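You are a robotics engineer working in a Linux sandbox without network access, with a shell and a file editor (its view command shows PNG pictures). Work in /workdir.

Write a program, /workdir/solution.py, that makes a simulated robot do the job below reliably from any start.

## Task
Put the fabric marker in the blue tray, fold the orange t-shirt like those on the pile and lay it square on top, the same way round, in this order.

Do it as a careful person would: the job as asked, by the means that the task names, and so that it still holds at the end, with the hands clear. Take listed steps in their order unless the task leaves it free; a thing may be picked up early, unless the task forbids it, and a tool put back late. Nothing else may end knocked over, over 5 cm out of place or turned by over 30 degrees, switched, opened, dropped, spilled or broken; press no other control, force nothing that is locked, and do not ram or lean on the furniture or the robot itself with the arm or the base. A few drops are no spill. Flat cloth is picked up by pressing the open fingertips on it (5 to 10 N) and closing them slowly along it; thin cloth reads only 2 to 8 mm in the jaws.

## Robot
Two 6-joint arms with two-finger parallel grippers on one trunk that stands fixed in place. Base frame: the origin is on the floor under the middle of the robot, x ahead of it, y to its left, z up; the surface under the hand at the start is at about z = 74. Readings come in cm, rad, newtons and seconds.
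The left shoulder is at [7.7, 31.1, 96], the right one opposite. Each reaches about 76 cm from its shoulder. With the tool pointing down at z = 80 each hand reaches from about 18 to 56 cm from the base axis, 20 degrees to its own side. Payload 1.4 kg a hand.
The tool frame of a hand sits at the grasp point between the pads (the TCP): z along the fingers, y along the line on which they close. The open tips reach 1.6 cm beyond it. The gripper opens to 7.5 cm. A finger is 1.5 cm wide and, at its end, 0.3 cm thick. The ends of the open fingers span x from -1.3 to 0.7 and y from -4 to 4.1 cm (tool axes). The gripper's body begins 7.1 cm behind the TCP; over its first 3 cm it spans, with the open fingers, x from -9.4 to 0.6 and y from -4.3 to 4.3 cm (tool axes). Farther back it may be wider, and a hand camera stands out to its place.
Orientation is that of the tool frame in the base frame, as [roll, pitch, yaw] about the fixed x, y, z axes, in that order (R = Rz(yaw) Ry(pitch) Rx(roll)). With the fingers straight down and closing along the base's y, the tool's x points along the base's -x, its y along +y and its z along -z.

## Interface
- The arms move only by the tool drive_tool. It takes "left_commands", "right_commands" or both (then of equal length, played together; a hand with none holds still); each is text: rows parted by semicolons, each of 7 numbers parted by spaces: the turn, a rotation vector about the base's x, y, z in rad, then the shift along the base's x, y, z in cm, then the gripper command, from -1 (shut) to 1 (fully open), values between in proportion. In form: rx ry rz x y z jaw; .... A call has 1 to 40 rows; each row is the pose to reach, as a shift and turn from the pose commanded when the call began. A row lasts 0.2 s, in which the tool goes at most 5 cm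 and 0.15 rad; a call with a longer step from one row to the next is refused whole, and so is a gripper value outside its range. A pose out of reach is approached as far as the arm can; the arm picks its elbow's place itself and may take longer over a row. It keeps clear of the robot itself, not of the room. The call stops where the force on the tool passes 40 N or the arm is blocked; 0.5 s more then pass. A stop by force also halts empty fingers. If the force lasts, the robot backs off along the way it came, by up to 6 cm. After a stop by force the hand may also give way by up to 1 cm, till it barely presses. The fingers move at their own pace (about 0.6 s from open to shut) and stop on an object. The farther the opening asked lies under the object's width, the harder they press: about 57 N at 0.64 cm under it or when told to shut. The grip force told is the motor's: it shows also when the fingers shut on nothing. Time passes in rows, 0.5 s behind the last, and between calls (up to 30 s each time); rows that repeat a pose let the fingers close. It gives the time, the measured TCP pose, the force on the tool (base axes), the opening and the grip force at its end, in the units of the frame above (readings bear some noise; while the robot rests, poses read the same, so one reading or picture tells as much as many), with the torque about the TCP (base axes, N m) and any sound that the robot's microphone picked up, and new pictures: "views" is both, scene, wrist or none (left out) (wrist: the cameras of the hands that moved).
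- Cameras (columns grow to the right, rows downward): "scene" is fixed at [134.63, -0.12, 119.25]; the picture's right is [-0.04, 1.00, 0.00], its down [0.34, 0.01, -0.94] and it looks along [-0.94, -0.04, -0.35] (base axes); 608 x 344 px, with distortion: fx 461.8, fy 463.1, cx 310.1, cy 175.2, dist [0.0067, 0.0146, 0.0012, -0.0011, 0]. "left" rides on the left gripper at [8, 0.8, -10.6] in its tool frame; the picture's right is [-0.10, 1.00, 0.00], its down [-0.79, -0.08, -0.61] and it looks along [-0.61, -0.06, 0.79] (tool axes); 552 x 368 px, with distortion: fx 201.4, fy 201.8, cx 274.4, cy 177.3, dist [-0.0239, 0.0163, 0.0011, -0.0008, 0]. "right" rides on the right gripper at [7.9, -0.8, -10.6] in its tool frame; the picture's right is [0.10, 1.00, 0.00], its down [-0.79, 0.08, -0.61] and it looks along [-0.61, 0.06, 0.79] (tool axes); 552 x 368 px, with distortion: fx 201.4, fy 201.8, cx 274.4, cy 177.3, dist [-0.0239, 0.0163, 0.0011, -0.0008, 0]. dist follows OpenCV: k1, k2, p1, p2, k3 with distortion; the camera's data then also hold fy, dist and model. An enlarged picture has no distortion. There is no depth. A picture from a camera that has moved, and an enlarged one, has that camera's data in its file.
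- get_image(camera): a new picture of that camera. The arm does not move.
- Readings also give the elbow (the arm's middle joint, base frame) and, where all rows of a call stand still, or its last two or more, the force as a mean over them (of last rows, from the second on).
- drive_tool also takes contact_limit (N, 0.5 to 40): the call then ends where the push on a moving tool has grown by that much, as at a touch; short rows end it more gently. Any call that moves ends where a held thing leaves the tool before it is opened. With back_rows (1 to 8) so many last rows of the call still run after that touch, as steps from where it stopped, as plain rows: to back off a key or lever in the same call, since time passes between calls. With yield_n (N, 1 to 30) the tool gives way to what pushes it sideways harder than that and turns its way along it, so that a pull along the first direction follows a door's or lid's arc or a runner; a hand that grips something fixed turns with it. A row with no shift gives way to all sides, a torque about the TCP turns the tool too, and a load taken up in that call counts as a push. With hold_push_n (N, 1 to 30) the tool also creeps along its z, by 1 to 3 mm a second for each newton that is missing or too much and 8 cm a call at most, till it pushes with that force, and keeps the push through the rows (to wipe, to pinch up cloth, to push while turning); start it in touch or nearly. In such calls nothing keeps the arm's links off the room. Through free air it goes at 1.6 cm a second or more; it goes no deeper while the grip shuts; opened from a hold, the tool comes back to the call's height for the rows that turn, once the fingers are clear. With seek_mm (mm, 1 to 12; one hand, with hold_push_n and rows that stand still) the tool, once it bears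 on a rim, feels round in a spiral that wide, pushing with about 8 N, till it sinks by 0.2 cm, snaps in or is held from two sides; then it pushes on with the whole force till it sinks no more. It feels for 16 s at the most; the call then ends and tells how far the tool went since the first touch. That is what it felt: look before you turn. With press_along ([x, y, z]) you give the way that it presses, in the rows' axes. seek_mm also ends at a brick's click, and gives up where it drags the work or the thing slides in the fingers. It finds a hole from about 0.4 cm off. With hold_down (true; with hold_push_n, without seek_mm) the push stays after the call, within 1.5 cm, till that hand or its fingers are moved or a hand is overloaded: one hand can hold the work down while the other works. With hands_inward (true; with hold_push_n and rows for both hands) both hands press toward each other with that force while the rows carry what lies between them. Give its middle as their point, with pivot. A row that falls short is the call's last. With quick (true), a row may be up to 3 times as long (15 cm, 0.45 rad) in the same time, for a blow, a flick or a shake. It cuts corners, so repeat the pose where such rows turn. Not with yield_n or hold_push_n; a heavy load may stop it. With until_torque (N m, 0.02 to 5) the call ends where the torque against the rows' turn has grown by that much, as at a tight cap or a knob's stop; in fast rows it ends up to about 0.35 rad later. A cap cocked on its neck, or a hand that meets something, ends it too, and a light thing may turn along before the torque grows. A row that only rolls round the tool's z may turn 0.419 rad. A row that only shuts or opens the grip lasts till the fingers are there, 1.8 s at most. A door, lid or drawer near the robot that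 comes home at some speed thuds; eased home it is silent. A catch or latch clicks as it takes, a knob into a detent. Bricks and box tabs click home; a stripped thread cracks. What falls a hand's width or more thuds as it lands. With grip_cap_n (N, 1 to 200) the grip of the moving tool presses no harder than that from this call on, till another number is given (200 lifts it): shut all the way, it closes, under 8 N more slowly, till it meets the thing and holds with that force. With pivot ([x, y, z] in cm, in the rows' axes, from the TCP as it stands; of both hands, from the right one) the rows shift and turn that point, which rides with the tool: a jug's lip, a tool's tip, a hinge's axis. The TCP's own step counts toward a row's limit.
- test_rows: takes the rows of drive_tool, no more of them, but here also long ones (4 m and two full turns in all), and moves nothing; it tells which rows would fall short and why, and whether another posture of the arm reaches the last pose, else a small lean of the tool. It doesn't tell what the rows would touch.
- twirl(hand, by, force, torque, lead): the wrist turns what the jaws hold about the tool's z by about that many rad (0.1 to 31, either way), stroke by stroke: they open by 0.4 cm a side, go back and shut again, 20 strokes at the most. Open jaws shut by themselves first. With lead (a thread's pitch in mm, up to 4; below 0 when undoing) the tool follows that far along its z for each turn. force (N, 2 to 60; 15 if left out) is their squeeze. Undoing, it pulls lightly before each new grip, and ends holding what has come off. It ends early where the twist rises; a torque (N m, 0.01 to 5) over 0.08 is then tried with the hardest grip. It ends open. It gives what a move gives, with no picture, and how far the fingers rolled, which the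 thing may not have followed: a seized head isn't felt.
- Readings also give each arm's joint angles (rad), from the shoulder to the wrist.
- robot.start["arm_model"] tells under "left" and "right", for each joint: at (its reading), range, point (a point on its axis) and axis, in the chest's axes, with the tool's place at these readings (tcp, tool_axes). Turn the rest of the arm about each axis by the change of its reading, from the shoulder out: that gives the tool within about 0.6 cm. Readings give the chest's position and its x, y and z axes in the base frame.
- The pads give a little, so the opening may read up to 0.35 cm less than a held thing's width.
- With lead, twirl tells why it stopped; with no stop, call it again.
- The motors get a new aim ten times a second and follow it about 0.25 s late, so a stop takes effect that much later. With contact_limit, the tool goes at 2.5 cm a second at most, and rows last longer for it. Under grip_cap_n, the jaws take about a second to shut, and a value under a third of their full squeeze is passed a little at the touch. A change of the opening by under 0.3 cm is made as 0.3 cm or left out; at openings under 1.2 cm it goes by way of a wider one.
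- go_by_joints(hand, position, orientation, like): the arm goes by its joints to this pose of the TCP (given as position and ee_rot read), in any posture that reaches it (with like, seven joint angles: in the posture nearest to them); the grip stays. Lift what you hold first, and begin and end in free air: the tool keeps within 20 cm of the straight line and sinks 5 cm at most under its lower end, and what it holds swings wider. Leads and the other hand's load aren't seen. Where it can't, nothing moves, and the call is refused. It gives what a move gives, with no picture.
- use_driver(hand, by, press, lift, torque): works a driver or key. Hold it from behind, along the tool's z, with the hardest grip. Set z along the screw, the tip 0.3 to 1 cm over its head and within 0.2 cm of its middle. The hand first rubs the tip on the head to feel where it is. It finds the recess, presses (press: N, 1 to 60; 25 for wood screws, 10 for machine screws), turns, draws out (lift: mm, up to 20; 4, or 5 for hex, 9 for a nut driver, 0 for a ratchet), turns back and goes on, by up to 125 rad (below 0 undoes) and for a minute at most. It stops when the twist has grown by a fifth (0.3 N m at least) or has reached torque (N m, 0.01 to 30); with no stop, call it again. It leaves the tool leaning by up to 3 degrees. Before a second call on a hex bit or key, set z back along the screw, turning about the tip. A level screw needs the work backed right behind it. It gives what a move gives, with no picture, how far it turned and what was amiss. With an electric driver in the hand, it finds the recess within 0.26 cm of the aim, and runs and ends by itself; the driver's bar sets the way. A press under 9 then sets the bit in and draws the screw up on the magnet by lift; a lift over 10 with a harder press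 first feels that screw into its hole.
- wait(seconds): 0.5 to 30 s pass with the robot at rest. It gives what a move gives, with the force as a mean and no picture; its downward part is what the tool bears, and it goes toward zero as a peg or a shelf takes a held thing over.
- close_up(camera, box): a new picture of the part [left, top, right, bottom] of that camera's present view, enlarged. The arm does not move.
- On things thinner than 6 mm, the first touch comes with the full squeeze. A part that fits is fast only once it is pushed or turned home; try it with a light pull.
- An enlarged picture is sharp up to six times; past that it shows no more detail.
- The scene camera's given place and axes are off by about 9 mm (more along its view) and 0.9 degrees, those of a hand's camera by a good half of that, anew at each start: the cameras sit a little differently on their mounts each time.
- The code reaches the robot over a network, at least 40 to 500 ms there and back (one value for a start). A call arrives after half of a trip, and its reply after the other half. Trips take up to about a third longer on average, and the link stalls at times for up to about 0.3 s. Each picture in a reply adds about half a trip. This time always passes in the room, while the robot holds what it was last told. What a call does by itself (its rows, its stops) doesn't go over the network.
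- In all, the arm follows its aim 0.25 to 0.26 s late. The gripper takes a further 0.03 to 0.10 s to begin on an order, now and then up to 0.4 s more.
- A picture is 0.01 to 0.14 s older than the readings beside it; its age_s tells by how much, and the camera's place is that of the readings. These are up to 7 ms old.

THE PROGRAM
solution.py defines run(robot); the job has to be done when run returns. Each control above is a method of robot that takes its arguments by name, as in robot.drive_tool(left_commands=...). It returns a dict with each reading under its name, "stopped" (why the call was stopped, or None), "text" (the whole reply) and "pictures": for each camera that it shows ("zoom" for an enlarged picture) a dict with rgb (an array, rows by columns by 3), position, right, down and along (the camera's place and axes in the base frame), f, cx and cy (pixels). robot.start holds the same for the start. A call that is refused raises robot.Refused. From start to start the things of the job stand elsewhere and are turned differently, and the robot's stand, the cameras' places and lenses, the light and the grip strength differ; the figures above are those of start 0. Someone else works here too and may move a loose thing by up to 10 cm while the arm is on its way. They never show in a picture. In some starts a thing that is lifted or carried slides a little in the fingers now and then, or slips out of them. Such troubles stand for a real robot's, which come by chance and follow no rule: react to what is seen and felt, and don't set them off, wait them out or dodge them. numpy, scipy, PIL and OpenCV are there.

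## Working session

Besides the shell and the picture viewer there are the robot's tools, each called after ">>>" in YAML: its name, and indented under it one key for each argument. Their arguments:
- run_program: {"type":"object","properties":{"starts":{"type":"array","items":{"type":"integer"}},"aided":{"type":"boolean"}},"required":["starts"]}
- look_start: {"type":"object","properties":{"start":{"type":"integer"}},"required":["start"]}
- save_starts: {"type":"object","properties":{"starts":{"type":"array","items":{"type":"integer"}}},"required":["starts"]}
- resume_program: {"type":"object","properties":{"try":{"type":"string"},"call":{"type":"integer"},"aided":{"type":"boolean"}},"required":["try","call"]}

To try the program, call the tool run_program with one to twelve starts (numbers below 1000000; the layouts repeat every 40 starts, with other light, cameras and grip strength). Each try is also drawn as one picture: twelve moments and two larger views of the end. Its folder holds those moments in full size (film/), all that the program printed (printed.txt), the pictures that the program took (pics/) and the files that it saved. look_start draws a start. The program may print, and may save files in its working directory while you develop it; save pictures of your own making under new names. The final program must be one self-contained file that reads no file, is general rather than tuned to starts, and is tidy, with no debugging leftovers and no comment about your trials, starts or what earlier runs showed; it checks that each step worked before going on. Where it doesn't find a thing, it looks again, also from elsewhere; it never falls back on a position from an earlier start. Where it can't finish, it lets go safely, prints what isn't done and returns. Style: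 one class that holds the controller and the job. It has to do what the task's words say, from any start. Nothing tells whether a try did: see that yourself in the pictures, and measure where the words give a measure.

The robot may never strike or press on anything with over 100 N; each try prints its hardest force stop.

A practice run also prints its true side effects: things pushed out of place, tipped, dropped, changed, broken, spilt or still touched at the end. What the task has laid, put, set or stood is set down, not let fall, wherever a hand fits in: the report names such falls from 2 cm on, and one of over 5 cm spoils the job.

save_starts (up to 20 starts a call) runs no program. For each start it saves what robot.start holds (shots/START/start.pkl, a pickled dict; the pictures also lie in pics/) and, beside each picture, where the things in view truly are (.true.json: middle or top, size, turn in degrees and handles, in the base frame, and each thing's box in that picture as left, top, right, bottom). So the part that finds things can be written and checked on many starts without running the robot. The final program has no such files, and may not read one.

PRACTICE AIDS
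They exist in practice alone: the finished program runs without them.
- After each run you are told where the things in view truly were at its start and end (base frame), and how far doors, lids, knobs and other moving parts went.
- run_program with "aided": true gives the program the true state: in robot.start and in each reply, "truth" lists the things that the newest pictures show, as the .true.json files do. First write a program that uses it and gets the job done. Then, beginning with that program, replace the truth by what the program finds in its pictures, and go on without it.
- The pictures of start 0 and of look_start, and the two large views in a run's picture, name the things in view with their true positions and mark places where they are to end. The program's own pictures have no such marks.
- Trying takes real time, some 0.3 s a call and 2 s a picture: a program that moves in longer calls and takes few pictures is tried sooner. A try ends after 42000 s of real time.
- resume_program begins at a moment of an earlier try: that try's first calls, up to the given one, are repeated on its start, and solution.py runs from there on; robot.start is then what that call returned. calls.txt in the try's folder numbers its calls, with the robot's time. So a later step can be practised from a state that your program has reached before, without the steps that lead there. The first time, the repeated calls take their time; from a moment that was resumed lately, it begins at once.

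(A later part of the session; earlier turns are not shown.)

>>> run_program:
  starts: [289,290,291,292,293,294,295,296,297,298,299,300]

```text
start 289: the program ran to its end; ended at 203 s after 85 calls; force stops 0; side effects: none; picture: runs/066_start289/film.png
truly, at the start (base frame, cm): fabric marker middle [50.4, 38.8, 74.8], turned 4.0 degrees; blue tray top [59.5, -38.0, 74.4], turned -80.0 degrees; orange t-shirt middle [42.8, 1.0, 74.2], its own corners (two of the hem, then the upper outer ends) [[18.5, 16.0, 74.2], [20.9, -17.2, 74.2], [56.0, -23.3, 74.3], [52.5, 27.0, 74.3]], the middle of its top edge [63.1, 2.5, 74.2], 100% lying open; folded orange t-shirt middle [31.0, -32.7, 79.2], turned -87.0 degrees; folded orange t-shirt middle [31.1, -32.4, 77.1], turned -85.0 degrees; folded orange t-shirt middle [31.8, -33.1, 75.0], turned -88.0 degrees; blue tray middle [59.5, -38.0, 75.5], turned -80.0 degrees
truly, at the end (base frame, cm): fabric marker middle [58.5, -37.5, 75.2], turned -79.0 degrees; blue tray top [59.3, -38.1, 74.4], turned -80.0 degrees; orange t-shirt middle [30.4, -32.5, 81.9], its own corners (two of the hem, then the upper outer ends) [[37.9, -27.6, 80.4], [37.4, -32.7, 80.7], [35.2, -31.6, 81.4], [34.6, -39.0, 81.3]], the middle of its top edge [41.6, -32.1, 80.4], 26% lying open; folded orange t-shirt middle [31.0, -32.7, 79.2], turned -87.0 degrees; folded orange t-shirt middle [31.1, -32.4, 77.1], turned -85.0 degrees; folded orange t-shirt middle [31.8, -33.1, 75.0], turned -88.0 degrees; blue tray middle [59.3, -38.1, 75.5], turned -80.0 degrees
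Done: the marker is in the tray and the t-shirt lies folded on the pile.

start 290: the program ran to its end; ended at 235 s after 85 calls; force stops 0; side effects: none; picture: runs/066_start290/film.png
truly, at the start (base frame, cm): fabric marker middle [48.8, 39.6, 74.8], turned 10.0 degrees; blue tray top [57.0, -36.5, 74.4], turned -124.0 degrees; orange t-shirt middle [42.8, 1.0, 74.2], its own corners (two of the hem, then the upper outer ends) [[18.5, 16.0, 74.2], [20.9, -17.2, 74.2], [56.0, -23.3, 74.3], [52.5, 27.0, 74.3]], the middle of its top edge [63.1, 2.5, 74.2], 100% lying open; folded orange t-shirt middle [30.6, -34.4, 79.2], turned -95.0 degrees; folded orange t-shirt middle [30.5, -34.7, 77.1], turned -94.0 degrees; folded orange t-shirt middle [31.0, -35.5, 75.0], turned -97.0 degrees
truly, at the end (base frame, cm): fabric marker middle [56.6, -36.7, 75.2], turned 56.0 degrees; blue tray top [57.2, -36.7, 74.4], turned -124.0 degrees; orange t-shirt middle [29.8, -34.1, 81.9], its own corners (two of the hem, then the upper outer ends) [[37.2, -32.8, 80.8], [39.6, -37.3, 81.3], [35.3, -34.8, 82.6], [32.3, -41.2, 82.3]], the middle of its top edge [40.4, -34.8, 80.9], 25% lying open; folded orange t-shirt middle [30.6, -34.4, 79.2], turned -95.0 degrees; folded orange t-shirt middle [30.5, -34.7, 77.1], turned -94.0 degrees; folded orange t-shirt middle [31.0, -35.5, 75.0], turned -97.0 degrees; blue tray middle [57.2, -36.7, 75.5], turned -124.0 degrees
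Done: the marker is in the tray and the t-shirt lies folded on the pile.

start 291: the program ran to its end; ended at 211 s after 86 calls; force stops 0; side effects: none; picture: runs/066_start291/film.png
truly, at the start (base frame, cm): fabric marker middle [40.9, 34.7, 74.8], turned -9.0 degrees; blue tray top [52.5, -34.7, 74.4], turned -92.0 degrees; orange t-shirt middle [42.8, 1.0, 74.2], its own corners (two of the hem, then the upper outer ends) [[18.5, 16.0, 74.2], [20.9, -17.2, 74.2], [56.0, -23.3, 74.3], [52.5, 27.0, 74.3]], the middle of its top edge [63.1, 2.5, 74.2], 100% lying open; folded orange t-shirt middle [31.5, -32.6, 79.2], turned -95.0 degrees; folded orange t-shirt middle [31.4, -33.0, 77.1], turned -94.0 degrees; folded orange t-shirt middle [31.9, -33.8, 75.0], turned -97.0 degrees; blue tray middle [52.5, -34.7, 75.5], turned -92.0 degrees
truly, at the end (base frame, cm): fabric marker middle [51.8, -34.9, 75.2], turned -92.0 degrees; blue tray top [52.7, -34.8, 74.4], turned -92.0 degrees; orange t-shirt middle [30.8, -32.6, 82.0], its own corners (two of the hem, then the upper outer ends) [[40.3, -31.0, 81.4], [36.5, -35.3, 81.8], [35.4, -32.6, 81.3], [35.1, -39.1, 83.3]], the middle of its top edge [41.5, -32.3, 80.4], 26% lying open; folded orange t-shirt middle [31.5, -32.7, 79.2], turned -95.0 degrees; folded orange t-shirt middle [31.4, -33.0, 77.1], turned -94.0 degrees; folded orange t-shirt middle [31.9, -33.8, 75.0], turned -97.0 degrees; blue tray middle [52.7, -34.8, 75.5], turned -92.0 degrees
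Done: the marker is in the tray and the t-shirt lies folded on the pile.

start 292: the program ran to its end; ended at 209 s after 85 calls; force stops 0; side effects: none; picture: runs/066_start292/film.png
truly, at the start (base frame, cm): fabric marker middle [46.7, 37.9, 74.8], turned -47.0 degrees; blue tray top [57.6, -35.8, 74.4], turned -73.0 degrees; orange t-shirt middle [42.8, 1.0, 74.2], its own corners (two of the hem, then the upper outer ends) [[18.5, 16.0, 74.2], [20.9, -17.2, 74.2], [56.0, -23.3, 74.3], [52.5, 27.0, 74.3]], the middle of its top edge [63.1, 2.5, 74.2], 100% lying open; folded orange t-shirt middle [30.1, -30.0, 79.2], turned -90.0 degrees; folded orange t-shirt middle [30.2, -29.9, 77.1], turned -89.0 degrees; folded orange t-shirt middle [30.5, -30.6, 75.0], turned -91.0 degrees; blue tray middle [57.6, -35.8, 75.5], turned -73.0 degrees
truly, at the end (base frame, cm): fabric marker middle [57.0, -35.8, 75.2], turned -72.0 degrees; blue tray top [57.6, -35.8, 74.4], turned -73.0 degrees; orange t-shirt middle [29.8, -29.9, 81.8], its own corners (two of the hem, then the upper outer ends) [[38.2, -27.0, 81.9], [38.7, -29.8, 81.7], [35.2, -25.6, 82.2], [33.7, -36.2, 81.5]], the middle of its top edge [40.7, -29.9, 80.4], 26% lying open; folded orange t-shirt middle [30.0, -30.0, 79.2], turned -90.0 degrees; folded orange t-shirt middle [30.2, -29.9, 77.1], turned -89.0 degrees; folded orange t-shirt middle [30.5, -30.6, 75.0], turned -91.0 degrees; blue tray middle [57.6, -35.8, 75.5], turned -73.0 degrees
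Done: the marker is in the tray and the t-shirt lies folded on the pile.

start 293: the program ran to its end; ended at 221 s after 85 calls; force stops 0; side effects: none; picture: runs/066_start293/film.png
truly, at the start (base frame, cm): fabric marker middle [50.3, 35.1, 74.8], turned -2.0 degrees; blue tray top [66.0, -30.6, 74.4], turned -95.0 degrees; orange t-shirt middle [42.8, 1.0, 74.2], its own corners (two of the hem, then the upper outer ends) [[18.5, 16.0, 74.2], [20.9, -17.2, 74.2], [56.0, -23.3, 74.3], [52.5, 27.0, 74.3]], the middle of its top edge [63.1, 2.5, 74.2], 100% lying open; folded orange t-shirt middle [29.9, -31.5, 79.2], turned -89.0 degrees; folded orange t-shirt middle [30.0, -31.4, 77.1], turned -88.0 degrees; folded orange t-shirt middle [30.4, -32.1, 75.0], turned -91.0 degrees; blue tray middle [66.0, -30.6, 75.5], turned -95.0 degrees
truly, at the end (base frame, cm): fabric marker middle [65.3, -31.1, 75.2], turned 83.0 degrees; blue tray top [65.9, -30.6, 74.4], turned -95.0 degrees; orange t-shirt middle [29.0, -31.0, 81.6], its own corners (two of the hem, then the upper outer ends) [[38.7, -24.1, 80.8], [37.9, -37.6, 81.4], [33.7, -31.9, 80.7], [33.5, -33.7, 81.9]], the middle of its top edge [40.6, -29.7, 80.4], 29% lying open; folded orange t-shirt middle [29.9, -31.5, 79.2], turned -89.0 degrees; folded orange t-shirt middle [30.0, -31.4, 77.1], turned -88.0 degrees; folded orange t-shirt middle [30.4, -32.1, 75.0], turned -91.0 degrees
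Done: the marker is in the tray and the t-shirt lies folded on the pile.

start 294: the program ran to its end; ended at 218 s after 85 calls; force stops 0; side effects: none; picture: runs/066_start294/film.png
truly, at the start (base frame, cm): fabric marker middle [44.3, 34.3, 74.8], turned -45.0 degrees; blue tray top [58.8, -36.7, 74.4], turned -67.0 degrees; orange t-shirt middle [42.8, 1.0, 74.2], its own corners (two of the hem, then the upper outer ends) [[18.5, 16.0, 74.2], [20.9, -17.2, 74.2], [56.0, -23.3, 74.3], [52.5, 27.0, 74.3]], the middle of its top edge [63.1, 2.5, 74.2], 100% lying open; folded orange t-shirt middle [31.6, -37.1, 79.2], turned -87.0 degrees; folded orange t-shirt middle [31.7, -36.8, 77.1], turned -86.0 degrees; folded orange t-shirt middle [32.3, -37.5, 75.0], turned -88.0 degrees
truly, at the end (base frame, cm): fabric marker middle [57.9, -37.1, 75.2], turned -66.0 degrees; blue tray top [58.8, -36.7, 74.4], turned -67.0 degrees; orange t-shirt middle [30.3, -36.6, 81.7], its own corners (two of the hem, then the upper outer ends) [[39.8, -31.2, 80.9], [39.3, -40.0, 81.7], [34.8, -32.1, 81.8], [36.6, -40.6, 82.7]], the middle of its top edge [41.5, -35.9, 80.4], 26% lying open; folded orange t-shirt middle [31.6, -37.1, 79.2], turned -87.0 degrees; folded orange t-shirt middle [31.6, -36.8, 77.1], turned -86.0 degrees; folded orange t-shirt middle [32.3, -37.5, 75.0], turned -88.0 degrees; blue tray middle [58.8, -36.7, 75.5], turned -67.0 degrees
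Done: the marker is in the tray and the t-shirt lies folded on the pile.

start 295: the program ran to its end; ended at 211 s after 85 calls; force stops 0; side effects: none; picture: runs/066_start295/film.png
truly, at the start (base frame, cm): fabric marker middle [40.8, 28.8, 74.8], turned 2.0 degrees; blue tray top [59.4, -40.0, 74.4], turned -115.0 degrees; orange t-shirt middle [42.8, 1.0, 74.2], its own corners (two of the hem, then the upper outer ends) [[18.5, 16.0, 74.2], [20.9, -17.2, 74.2], [56.0, -23.3, 74.3], [52.5, 27.0, 74.3]], the middle of its top edge [63.1, 2.5, 74.2], 100% lying open; folded orange t-shirt middle [31.3, -31.3, 79.2], turned -85.0 degrees; folded orange t-shirt middle [31.4, -30.9, 77.1], turned -84.0 degrees; folded orange t-shirt middle [32.1, -31.6, 75.0], turned -86.0 degrees
truly, at the end (base frame, cm): fabric marker middle [58.1, -39.7, 75.2], turned 66.0 degrees; blue tray top [58.8, -40.0, 74.4], turned -115.0 degrees; orange t-shirt middle [30.6, -31.4, 81.9], its own corners (two of the hem, then the upper outer ends) [[36.9, -28.0, 81.4], [38.8, -29.8, 81.1], [33.2, -25.7, 83.0], [35.6, -38.2, 82.2]], the middle of its top edge [42.0, -30.7, 80.4], 25% lying open; folded orange t-shirt middle [31.3, -31.3, 79.2], turned -85.0 degrees; folded orange t-shirt middle [31.4, -30.9, 77.1], turned -84.0 degrees; folded orange t-shirt middle [32.1, -31.6, 75.0], turned -86.0 degrees; blue tray middle [58.8, -40.0, 75.5], turned -115.0 degrees
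Done: the marker is in the tray and the t-shirt lies folded on the pile.

start 296: the program ran to its end; ended at 256 s after 90 calls; force stops 0; side effects: none; picture: runs/066_start296/film.png
truly, at the start (base frame, cm): fabric marker middle [47.2, 36.9, 74.8], turned -24.0 degrees; blue tray top [58.4, -38.3, 74.4], turned -88.0 degrees; orange t-shirt middle [42.8, 1.0, 74.2], its own corners (two of the hem, then the upper outer ends) [[18.5, 16.0, 74.2], [20.9, -17.2, 74.2], [56.0, -23.3, 74.3], [52.5, 27.0, 74.3]], the middle of its top edge [63.1, 2.5, 74.2], 100% lying open; folded orange t-shirt middle [31.0, -35.1, 79.2], turned -84.0 degrees; folded orange t-shirt middle [31.1, -34.6, 77.1], turned -83.0 degrees; folded orange t-shirt middle [31.8, -35.3, 75.0], turned -86.0 degrees
truly, at the end (base frame, cm): fabric marker middle [57.4, -38.5, 75.2], turned -89.0 degrees; blue tray top [58.3, -38.3, 74.4], turned -88.0 degrees; orange t-shirt middle [30.5, -35.4, 81.7], its own corners (two of the hem, then the upper outer ends) [[39.4, -27.8, 80.6], [39.8, -37.3, 81.0], [35.5, -35.4, 81.3], [34.8, -41.4, 82.2]], the middle of its top edge [42.1, -36.0, 80.4], 27% lying open; folded orange t-shirt middle [31.0, -35.1, 79.2], turned -84.0 degrees; folded orange t-shirt middle [31.1, -34.6, 77.1], turned -83.0 degrees; folded orange t-shirt middle [31.8, -35.3, 75.0], turned -86.0 degrees; blue tray middle [58.3, -38.3, 75.5], turned -88.0 degrees
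Done: the marker is in the tray and the t-shirt lies folded on the pile.

start 297: the program ran to its end; ended at 216 s after 85 calls; force stops 0; side effects: none; picture: runs/066_start297/film.png
truly, at the start (base frame, cm): fabric marker middle [61.7, 32.9, 74.8], turned -3.0 degrees; blue tray top [52.6, -41.4, 74.4], turned -87.0 degrees; orange t-shirt middle [42.8, 1.0, 74.2], its own corners (two of the hem, then the upper outer ends) [[18.5, 16.0, 74.2], [20.9, -17.2, 74.2], [56.0, -23.3, 74.3], [52.5, 27.0, 74.3]], the middle of its top edge [63.1, 2.5, 74.2], 100% lying open; folded orange t-shirt middle [31.1, -37.2, 79.2], turned -88.0 degrees; folded orange t-shirt middle [31.2, -37.0, 77.1], turned -87.0 degrees; folded orange t-shirt middle [31.7, -37.8, 75.0], turned -89.0 degrees; blue tray middle [52.6, -41.4, 75.5], turned -87.0 degrees
truly, at the end (base frame, cm): fabric marker middle [51.8, -41.3, 75.2], turned -85.0 degrees; blue tray top [52.6, -41.4, 74.4], turned -87.0 degrees; orange t-shirt middle [29.9, -37.2, 81.7], its own corners (two of the hem, then the upper outer ends) [[39.0, -33.2, 80.7], [38.8, -39.3, 81.1], [34.7, -37.1, 81.1], [34.3, -41.2, 81.7]], the middle of its top edge [41.5, -37.1, 80.4], 27% lying open; folded orange t-shirt middle [31.1, -37.2, 79.2], turned -88.0 degrees; folded orange t-shirt middle [31.2, -37.0, 77.1], turned -87.0 degrees; folded orange t-shirt middle [31.7, -37.8, 75.0], turned -89.0 degrees; blue tray middle [52.6, -41.4, 75.5], turned -87.0 degrees
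Done: the marker is in the tray and the t-shirt lies folded on the pile.

start 298: the program ran to its end; ended at 216 s after 86 calls; force stops 0; side effects: none; picture: runs/066_start298/film.png
truly, at the start (base frame, cm): fabric marker middle [39.5, 29.2, 74.8], turned -51.0 degrees; blue tray top [56.6, -39.5, 74.4], turned -100.0 degrees; orange t-shirt middle [42.8, 1.0, 74.2], its own corners (two of the hem, then the upper outer ends) [[18.5, 16.0, 74.2], [20.9, -17.2, 74.2], [56.0, -23.3, 74.3], [52.5, 27.0, 74.3]], the middle of its top edge [63.1, 2.5, 74.2], 100% lying open; folded orange t-shirt middle [31.7, -35.9, 79.2], turned -85.0 degrees; folded orange t-shirt middle [31.7, -35.4, 77.1], turned -83.0 degrees; folded orange t-shirt middle [32.4, -36.1, 75.0], turned -86.0 degrees; blue tray middle [56.6, -39.5, 75.5], turned -100.0 degrees
truly, at the end (base frame, cm): fabric marker middle [56.2, -40.0, 75.2], turned -100.0 degrees; blue tray top [56.9, -39.7, 74.4], turned -100.0 degrees; orange t-shirt middle [31.0, -36.2, 81.8], its own corners (two of the hem, then the upper outer ends) [[39.5, -32.3, 81.1], [40.8, -38.2, 81.1], [38.0, -34.8, 80.9], [35.5, -41.4, 82.1]], the middle of its top edge [42.0, -34.8, 80.4], 25% lying open; folded orange t-shirt middle [31.7, -35.9, 79.2], turned -85.0 degrees; folded orange t-shirt middle [31.7, -35.4, 77.1], turned -83.0 degrees; folded orange t-shirt middle [32.4, -36.1, 75.0], turned -86.0 degrees; blue tray middle [56.9, -39.7, 75.5], turned -100.0 degrees
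Done: the marker is in the tray and the t-shirt lies folded on the pile.

start 299: the program ran to its end; ended at 217 s after 86 calls; force stops 0; side effects: none; picture: runs/066_start299/film.png
truly, at the start (base frame, cm): fabric marker middle [50.3, 37.1, 74.8], turned -15.0 degrees; blue tray top [56.4, -36.2, 74.4], turned -93.0 degrees; orange t-shirt middle [42.8, 1.0, 74.2], its own corners (two of the hem, then the upper outer ends) [[18.5, 16.0, 74.2], [20.9, -17.2, 74.2], [56.0, -23.3, 74.3], [52.5, 27.0, 74.3]], the middle of its top edge [63.1, 2.5, 74.2], 100% lying open; folded orange t-shirt middle [31.1, -32.8, 79.2], turned -97.0 degrees; folded orange t-shirt middle [30.9, -33.3, 77.1], turned -96.0 degrees; folded orange t-shirt middle [31.4, -34.1, 75.0], turned -99.0 degrees; blue tray middle [56.4, -36.2, 75.5], turned -93.0 degrees
truly, at the end (base frame, cm): fabric marker middle [55.7, -36.4, 75.2], turned -92.0 degrees; blue tray top [56.4, -36.2, 74.4], turned -93.0 degrees; orange t-shirt middle [30.0, -32.7, 82.0], its own corners (two of the hem, then the upper outer ends) [[34.9, -32.5, 80.4], [38.2, -33.9, 80.7], [34.5, -32.9, 82.3], [32.8, -40.0, 82.0]], the middle of its top edge [41.4, -34.4, 80.4], 25% lying open; folded orange t-shirt middle [31.1, -32.8, 79.2], turned -97.0 degrees; folded orange t-shirt middle [30.9, -33.3, 77.1], turned -96.0 degrees; folded orange t-shirt middle [31.4, -34.1, 75.0], turned -99.0 degrees; blue tray middle [56.4, -36.2, 75.5], turned -93.0 degrees
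Done: the marker is in the tray and the t-shirt lies folded on the pile.

start 300: the program ran to its end; ended at 222 s after 85 calls; force stops 0; side effects: none; picture: runs/066_start300/film.png
truly, at the start (base frame, cm): fabric marker middle [50.1, 33.1, 74.8], turned -30.0 degrees; blue tray top [56.2, -38.3, 74.4], turned -68.0 degrees; orange t-shirt middle [42.8, 1.0, 74.2], its own corners (two of the hem, then the upper outer ends) [[18.5, 16.0, 74.2], [20.9, -17.2, 74.2], [56.0, -23.3, 74.3], [52.5, 27.0, 74.3]], the middle of its top edge [63.1, 2.5, 74.2], 100% lying open; folded orange t-shirt middle [31.2, -33.3, 79.2], turned -95.0 degrees; folded orange t-shirt middle [31.1, -33.6, 77.1], turned -94.0 degrees; folded orange t-shirt middle [31.6, -34.4, 75.0], turned -96.0 degrees; blue tray middle [56.2, -38.3, 75.5], turned -68.0 degrees
truly, at the end (base frame, cm): fabric marker middle [55.6, -38.3, 75.2], turned -67.0 degrees; blue tray top [56.3, -38.3, 74.4], turned -68.0 degrees; orange t-shirt middle [30.8, -33.3, 81.8], its own corners (two of the hem, then the upper outer ends) [[38.3, -30.9, 80.4], [39.8, -34.8, 81.0], [35.6, -31.4, 82.0], [34.5, -40.3, 81.9]], the middle of its top edge [42.3, -34.3, 80.4], 25% lying open; folded orange t-shirt middle [31.2, -33.3, 79.2], turned -95.0 degrees; folded orange t-shirt middle [31.1, -33.6, 77.1], turned -94.0 degrees; folded orange t-shirt middle [31.6, -34.4, 75.0], turned -96.0 degrees; blue tray middle [56.3, -38.3, 75.5], turned -68.0 degrees
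Done: the marker is in the tray and the t-shirt lies folded on the pile.
```

>>> save_starts:
  starts: [289,290,291,292,293,294,295,296,297,298,299,300]

```text
shots/289: start.pkl, pics/000_scene.true.json, pics/000_right.true.json, pics/000_left.true.json
shots/290: start.pkl, pics/000_scene.true.json, pics/000_right.true.json, pics/000_left.true.json
shots/291: start.pkl, pics/000_scene.true.json, pics/000_right.true.json, pics/000_left.true.json
shots/292: start.pkl, pics/000_scene.true.json, pics/000_right.true.json, pics/000_left.true.json
shots/293: start.pkl, pics/000_scene.true.json, pics/000_right.true.json, pics/000_left.true.json
shots/294: start.pkl, pics/000_scene.true.json, pics/000_right.true.json, pics/000_left.true.json
shots/295: start.pkl, pics/000_scene.true.json, pics/000_right.true.json, pics/000_left.true.json
shots/296: start.pkl, pics/000_scene.true.json, pics/000_right.true.json, pics/000_left.true.json
shots/297: start.pkl, pics/000_scene.true.json, pics/000_right.true.json, pics/000_left.true.json
shots/298: start.pkl, pics/000_scene.true.json, pics/000_right.true.json, pics/000_left.true.json
shots/299: start.pkl, pics/000_scene.true.json, pics/000_right.true.json, pics/000_left.true.json
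shots/300: start.pkl, pics/000_scene.true.json, pics/000_right.true.json, pics/000_left.true.json
```

```bash
cd /workdir/dev; export OMP_NUM_THREADS=1 OPENBLAS_NUM_THREADS=1; cmp ../solution.py final_066.py && echo same; python3 lat.py 066; cp ../pics/a.png ../pics/lat066.png; python3 judge.py 066; cp ../pics/a.png ../pics/judge066.png
```

```text
same
                   y   ang    c0    c1    nR    nL    mR    mL    fR    fL    u0    u1    sw    sR    sL
066_start289   -32.7   3.0  -2.6   5.7  -8.8   8.6  -8.7   8.7  -8.7   8.8 -11.5  11.3  17.5  -8.2   9.4
066_start290   -34.4  -5.0  -2.2   4.7  -8.8   8.7  -8.9   8.7  -9.0   8.9 -10.9  11.8  18.0  -8.8  12.8
066_start291   -32.6  -5.0  -1.7   4.2  -9.3   9.1  -9.6   9.1  -9.2   9.3 -10.8  12.2  17.5  -8.3   9.4
066_start292   -30.0   0.0  -2.6   4.0  -9.8   8.2 -10.0   8.2 -10.0   8.2 -11.5  11.0  17.6  -8.5  10.3
066_start293   -31.5   1.0  -2.9   5.0  -9.9   9.1 -10.0  10.0 -10.1  10.2 -12.8  10.2  17.2  -8.5  10.1
066_start294   -37.1   3.0  -1.2   6.7  -7.9   9.3  -8.1  10.2  -8.1  10.7 -12.7  10.1  17.3  -8.1   9.2
066_start295   -31.3   5.0  -2.0   5.5  -8.6   8.5  -9.0   8.7  -8.9   9.0 -10.1  12.6  17.4  -8.4   9.4
066_start296   -35.1   6.0  -1.9   6.4  -8.5   8.6  -8.7   9.9  -9.4  10.3 -10.7  12.7  17.5  -8.3   9.8
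066_start297   -37.2   2.0  -1.6   5.7  -8.3   9.2  -8.8   9.5  -8.9   9.4 -13.7   9.7  17.1  -8.3   9.3
066_start298   -35.9   5.0  -2.5   6.0  -8.8   8.1  -9.0   9.4  -9.1  10.3 -11.9  11.1  16.6  -9.1   9.3
066_start299   -32.8  -7.0  -3.0   5.0  -8.4   9.1  -8.6   9.0  -8.6   9.0 -11.0  11.8  17.4  -8.3   9.3
066_start300   -33.3  -5.0  -2.8   4.5  -9.4   7.8  -9.2   8.4  -9.1   8.6 -11.5  11.6  17.3  -8.7   9.9
median         -33.0   1.5  -2.4   5.2  -8.8   8.6  -8.9   9.0  -9.0   9.1 -11.5  11.5  17.4  -8.4   9.4
066_start289 pile u -11.3 11.5 v -9.4 9.2 | with shirt u -11.0 11.9 v -8.3 9.0 | top +3.8 like 0.93 off +1.5 +0.2
066_start290 pile u -12.4 11.2 v -9.6 9.4 | with shirt u -11.2 11.5 v -8.6 9.2 | top +4.0 like 0.90 off +0.5 +0.8
066_start291 pile u -12.4 11.4 v -9.7 9.4 | with shirt u -10.6 12.2 v -9.4 9.4 | top +5.0 like 0.81 off +1.2 +1.2
066_start292 pile u -11.4 11.4 v -9.3 9.3 | with shirt u -10.8 12.2 v -9.5 9.1 | top +3.5 like 0.89 off +1.5 +0.2
066_start293 pile u -11.4 11.3 v -9.3 9.1 | with shirt u -11.5 11.6 v -9.7 10.5 | top +2.8 like 0.87 off +1.2 +1.2
066_start294 pile u -11.3 11.5 v -9.2 9.1 | with shirt u -11.7 11.4 v -8.7 10.1 | top +2.8 like 0.86 off +0.8 +1.0
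066_start295 pile u -11.3 11.4 v -9.6 9.2 | with shirt u -10.9 11.7 v -9.0 8.8 | top +4.0 like 0.88 off +1.2 -0.2
066_start296 pile u -11.5 11.4 v -9.3 9.1 | with shirt u -10.9 12.6 v -9.5 10.2 | top +4.2 like 0.77 off +1.5 -0.2
066_start297 pile u -11.2 11.2 v -9.0 9.1 | with shirt u -11.7 12.0 v -8.8 9.4 | top +3.8 like 0.91 off +1.0 +0.2
066_start298 pile u -11.9 11.3 v -9.3 9.2 | with shirt u -11.3 11.6 v -9.1 10.2 | top +3.0 like 0.93 off +1.0 +0.2
066_start299 pile u -11.1 11.1 v -9.7 9.4 | with shirt u -10.9 12.1 v -8.4 9.3 | top +4.8 like 0.84 off +1.5 +0.8
066_start300 pile u -12.7 11.4 v -9.3 9.2 | with shirt u -10.9 12.2 v -8.7 9.0 | top +3.8 like 0.90 off +2.0 +0.5
```

View /workdir/pics/judge066.png

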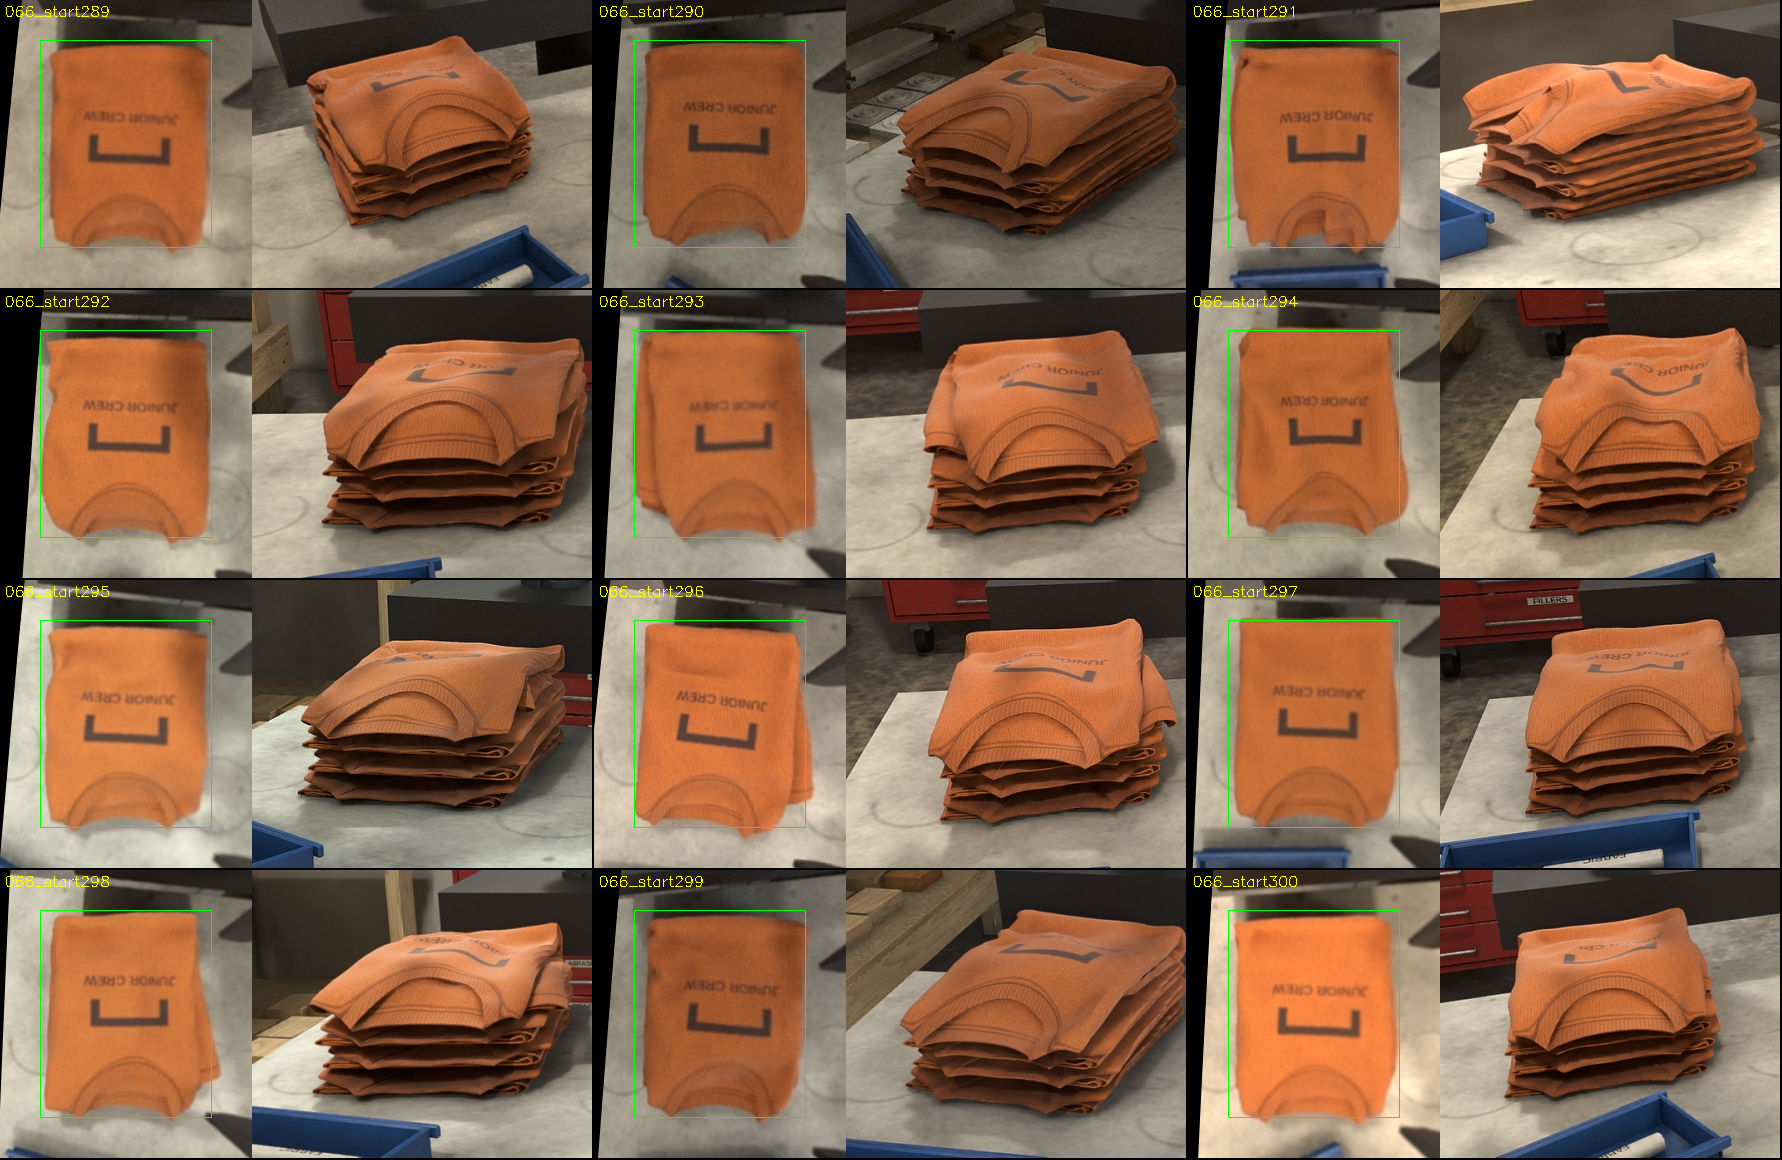

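```bash
cd /workdir; cmp solution.py dev/final_066.py && echo same; wc solution.py; ls runs | tail -5; ls dev | head -80
```

```text
same
 1459  9724 80494 solution.py
066_start296
066_start297
066_start298
066_start299
066_start300
arms.npy
ba.py
ba2.py
ba3.py
body.npy
build.sh
c1.py
cast.py
cor.py
d_log.py
d_series.py
d_stat.py
d_survey.py
d_sway.py
d_tuck.py
dry.py
e1.py
e10.py
e2.py
e3.py
e4.py
e5.py
e6.py
e7.py
e8.py
e9.py
ed.py
errs.pkl
errs.py
errs15.pkl
errs2.pkl
fake.py
fin.py
final_027.py
final_035.py
final_047.py
final_053.py
final_056.py
final_058.py
final_062.py
final_066.py
fit.py
fx.py
gap.py
h1.py
hang.py
hem.py
judge.py
k.py
keys.py
kin2.py
lat.py
lean.py
lib.py
links.py
m1.py
m10.py
m11.py
m12.py
m13.py
m2.py
m3.py
m4.py
m5.py
m6.py
m7.py
m8.py
m9.py
mine.py
mine2.py
mk.py
mkpb.py
off.py
p163.py
p280.py
p7.py
pbtab.py
pe.py
pfit.py
pfit2.py
```

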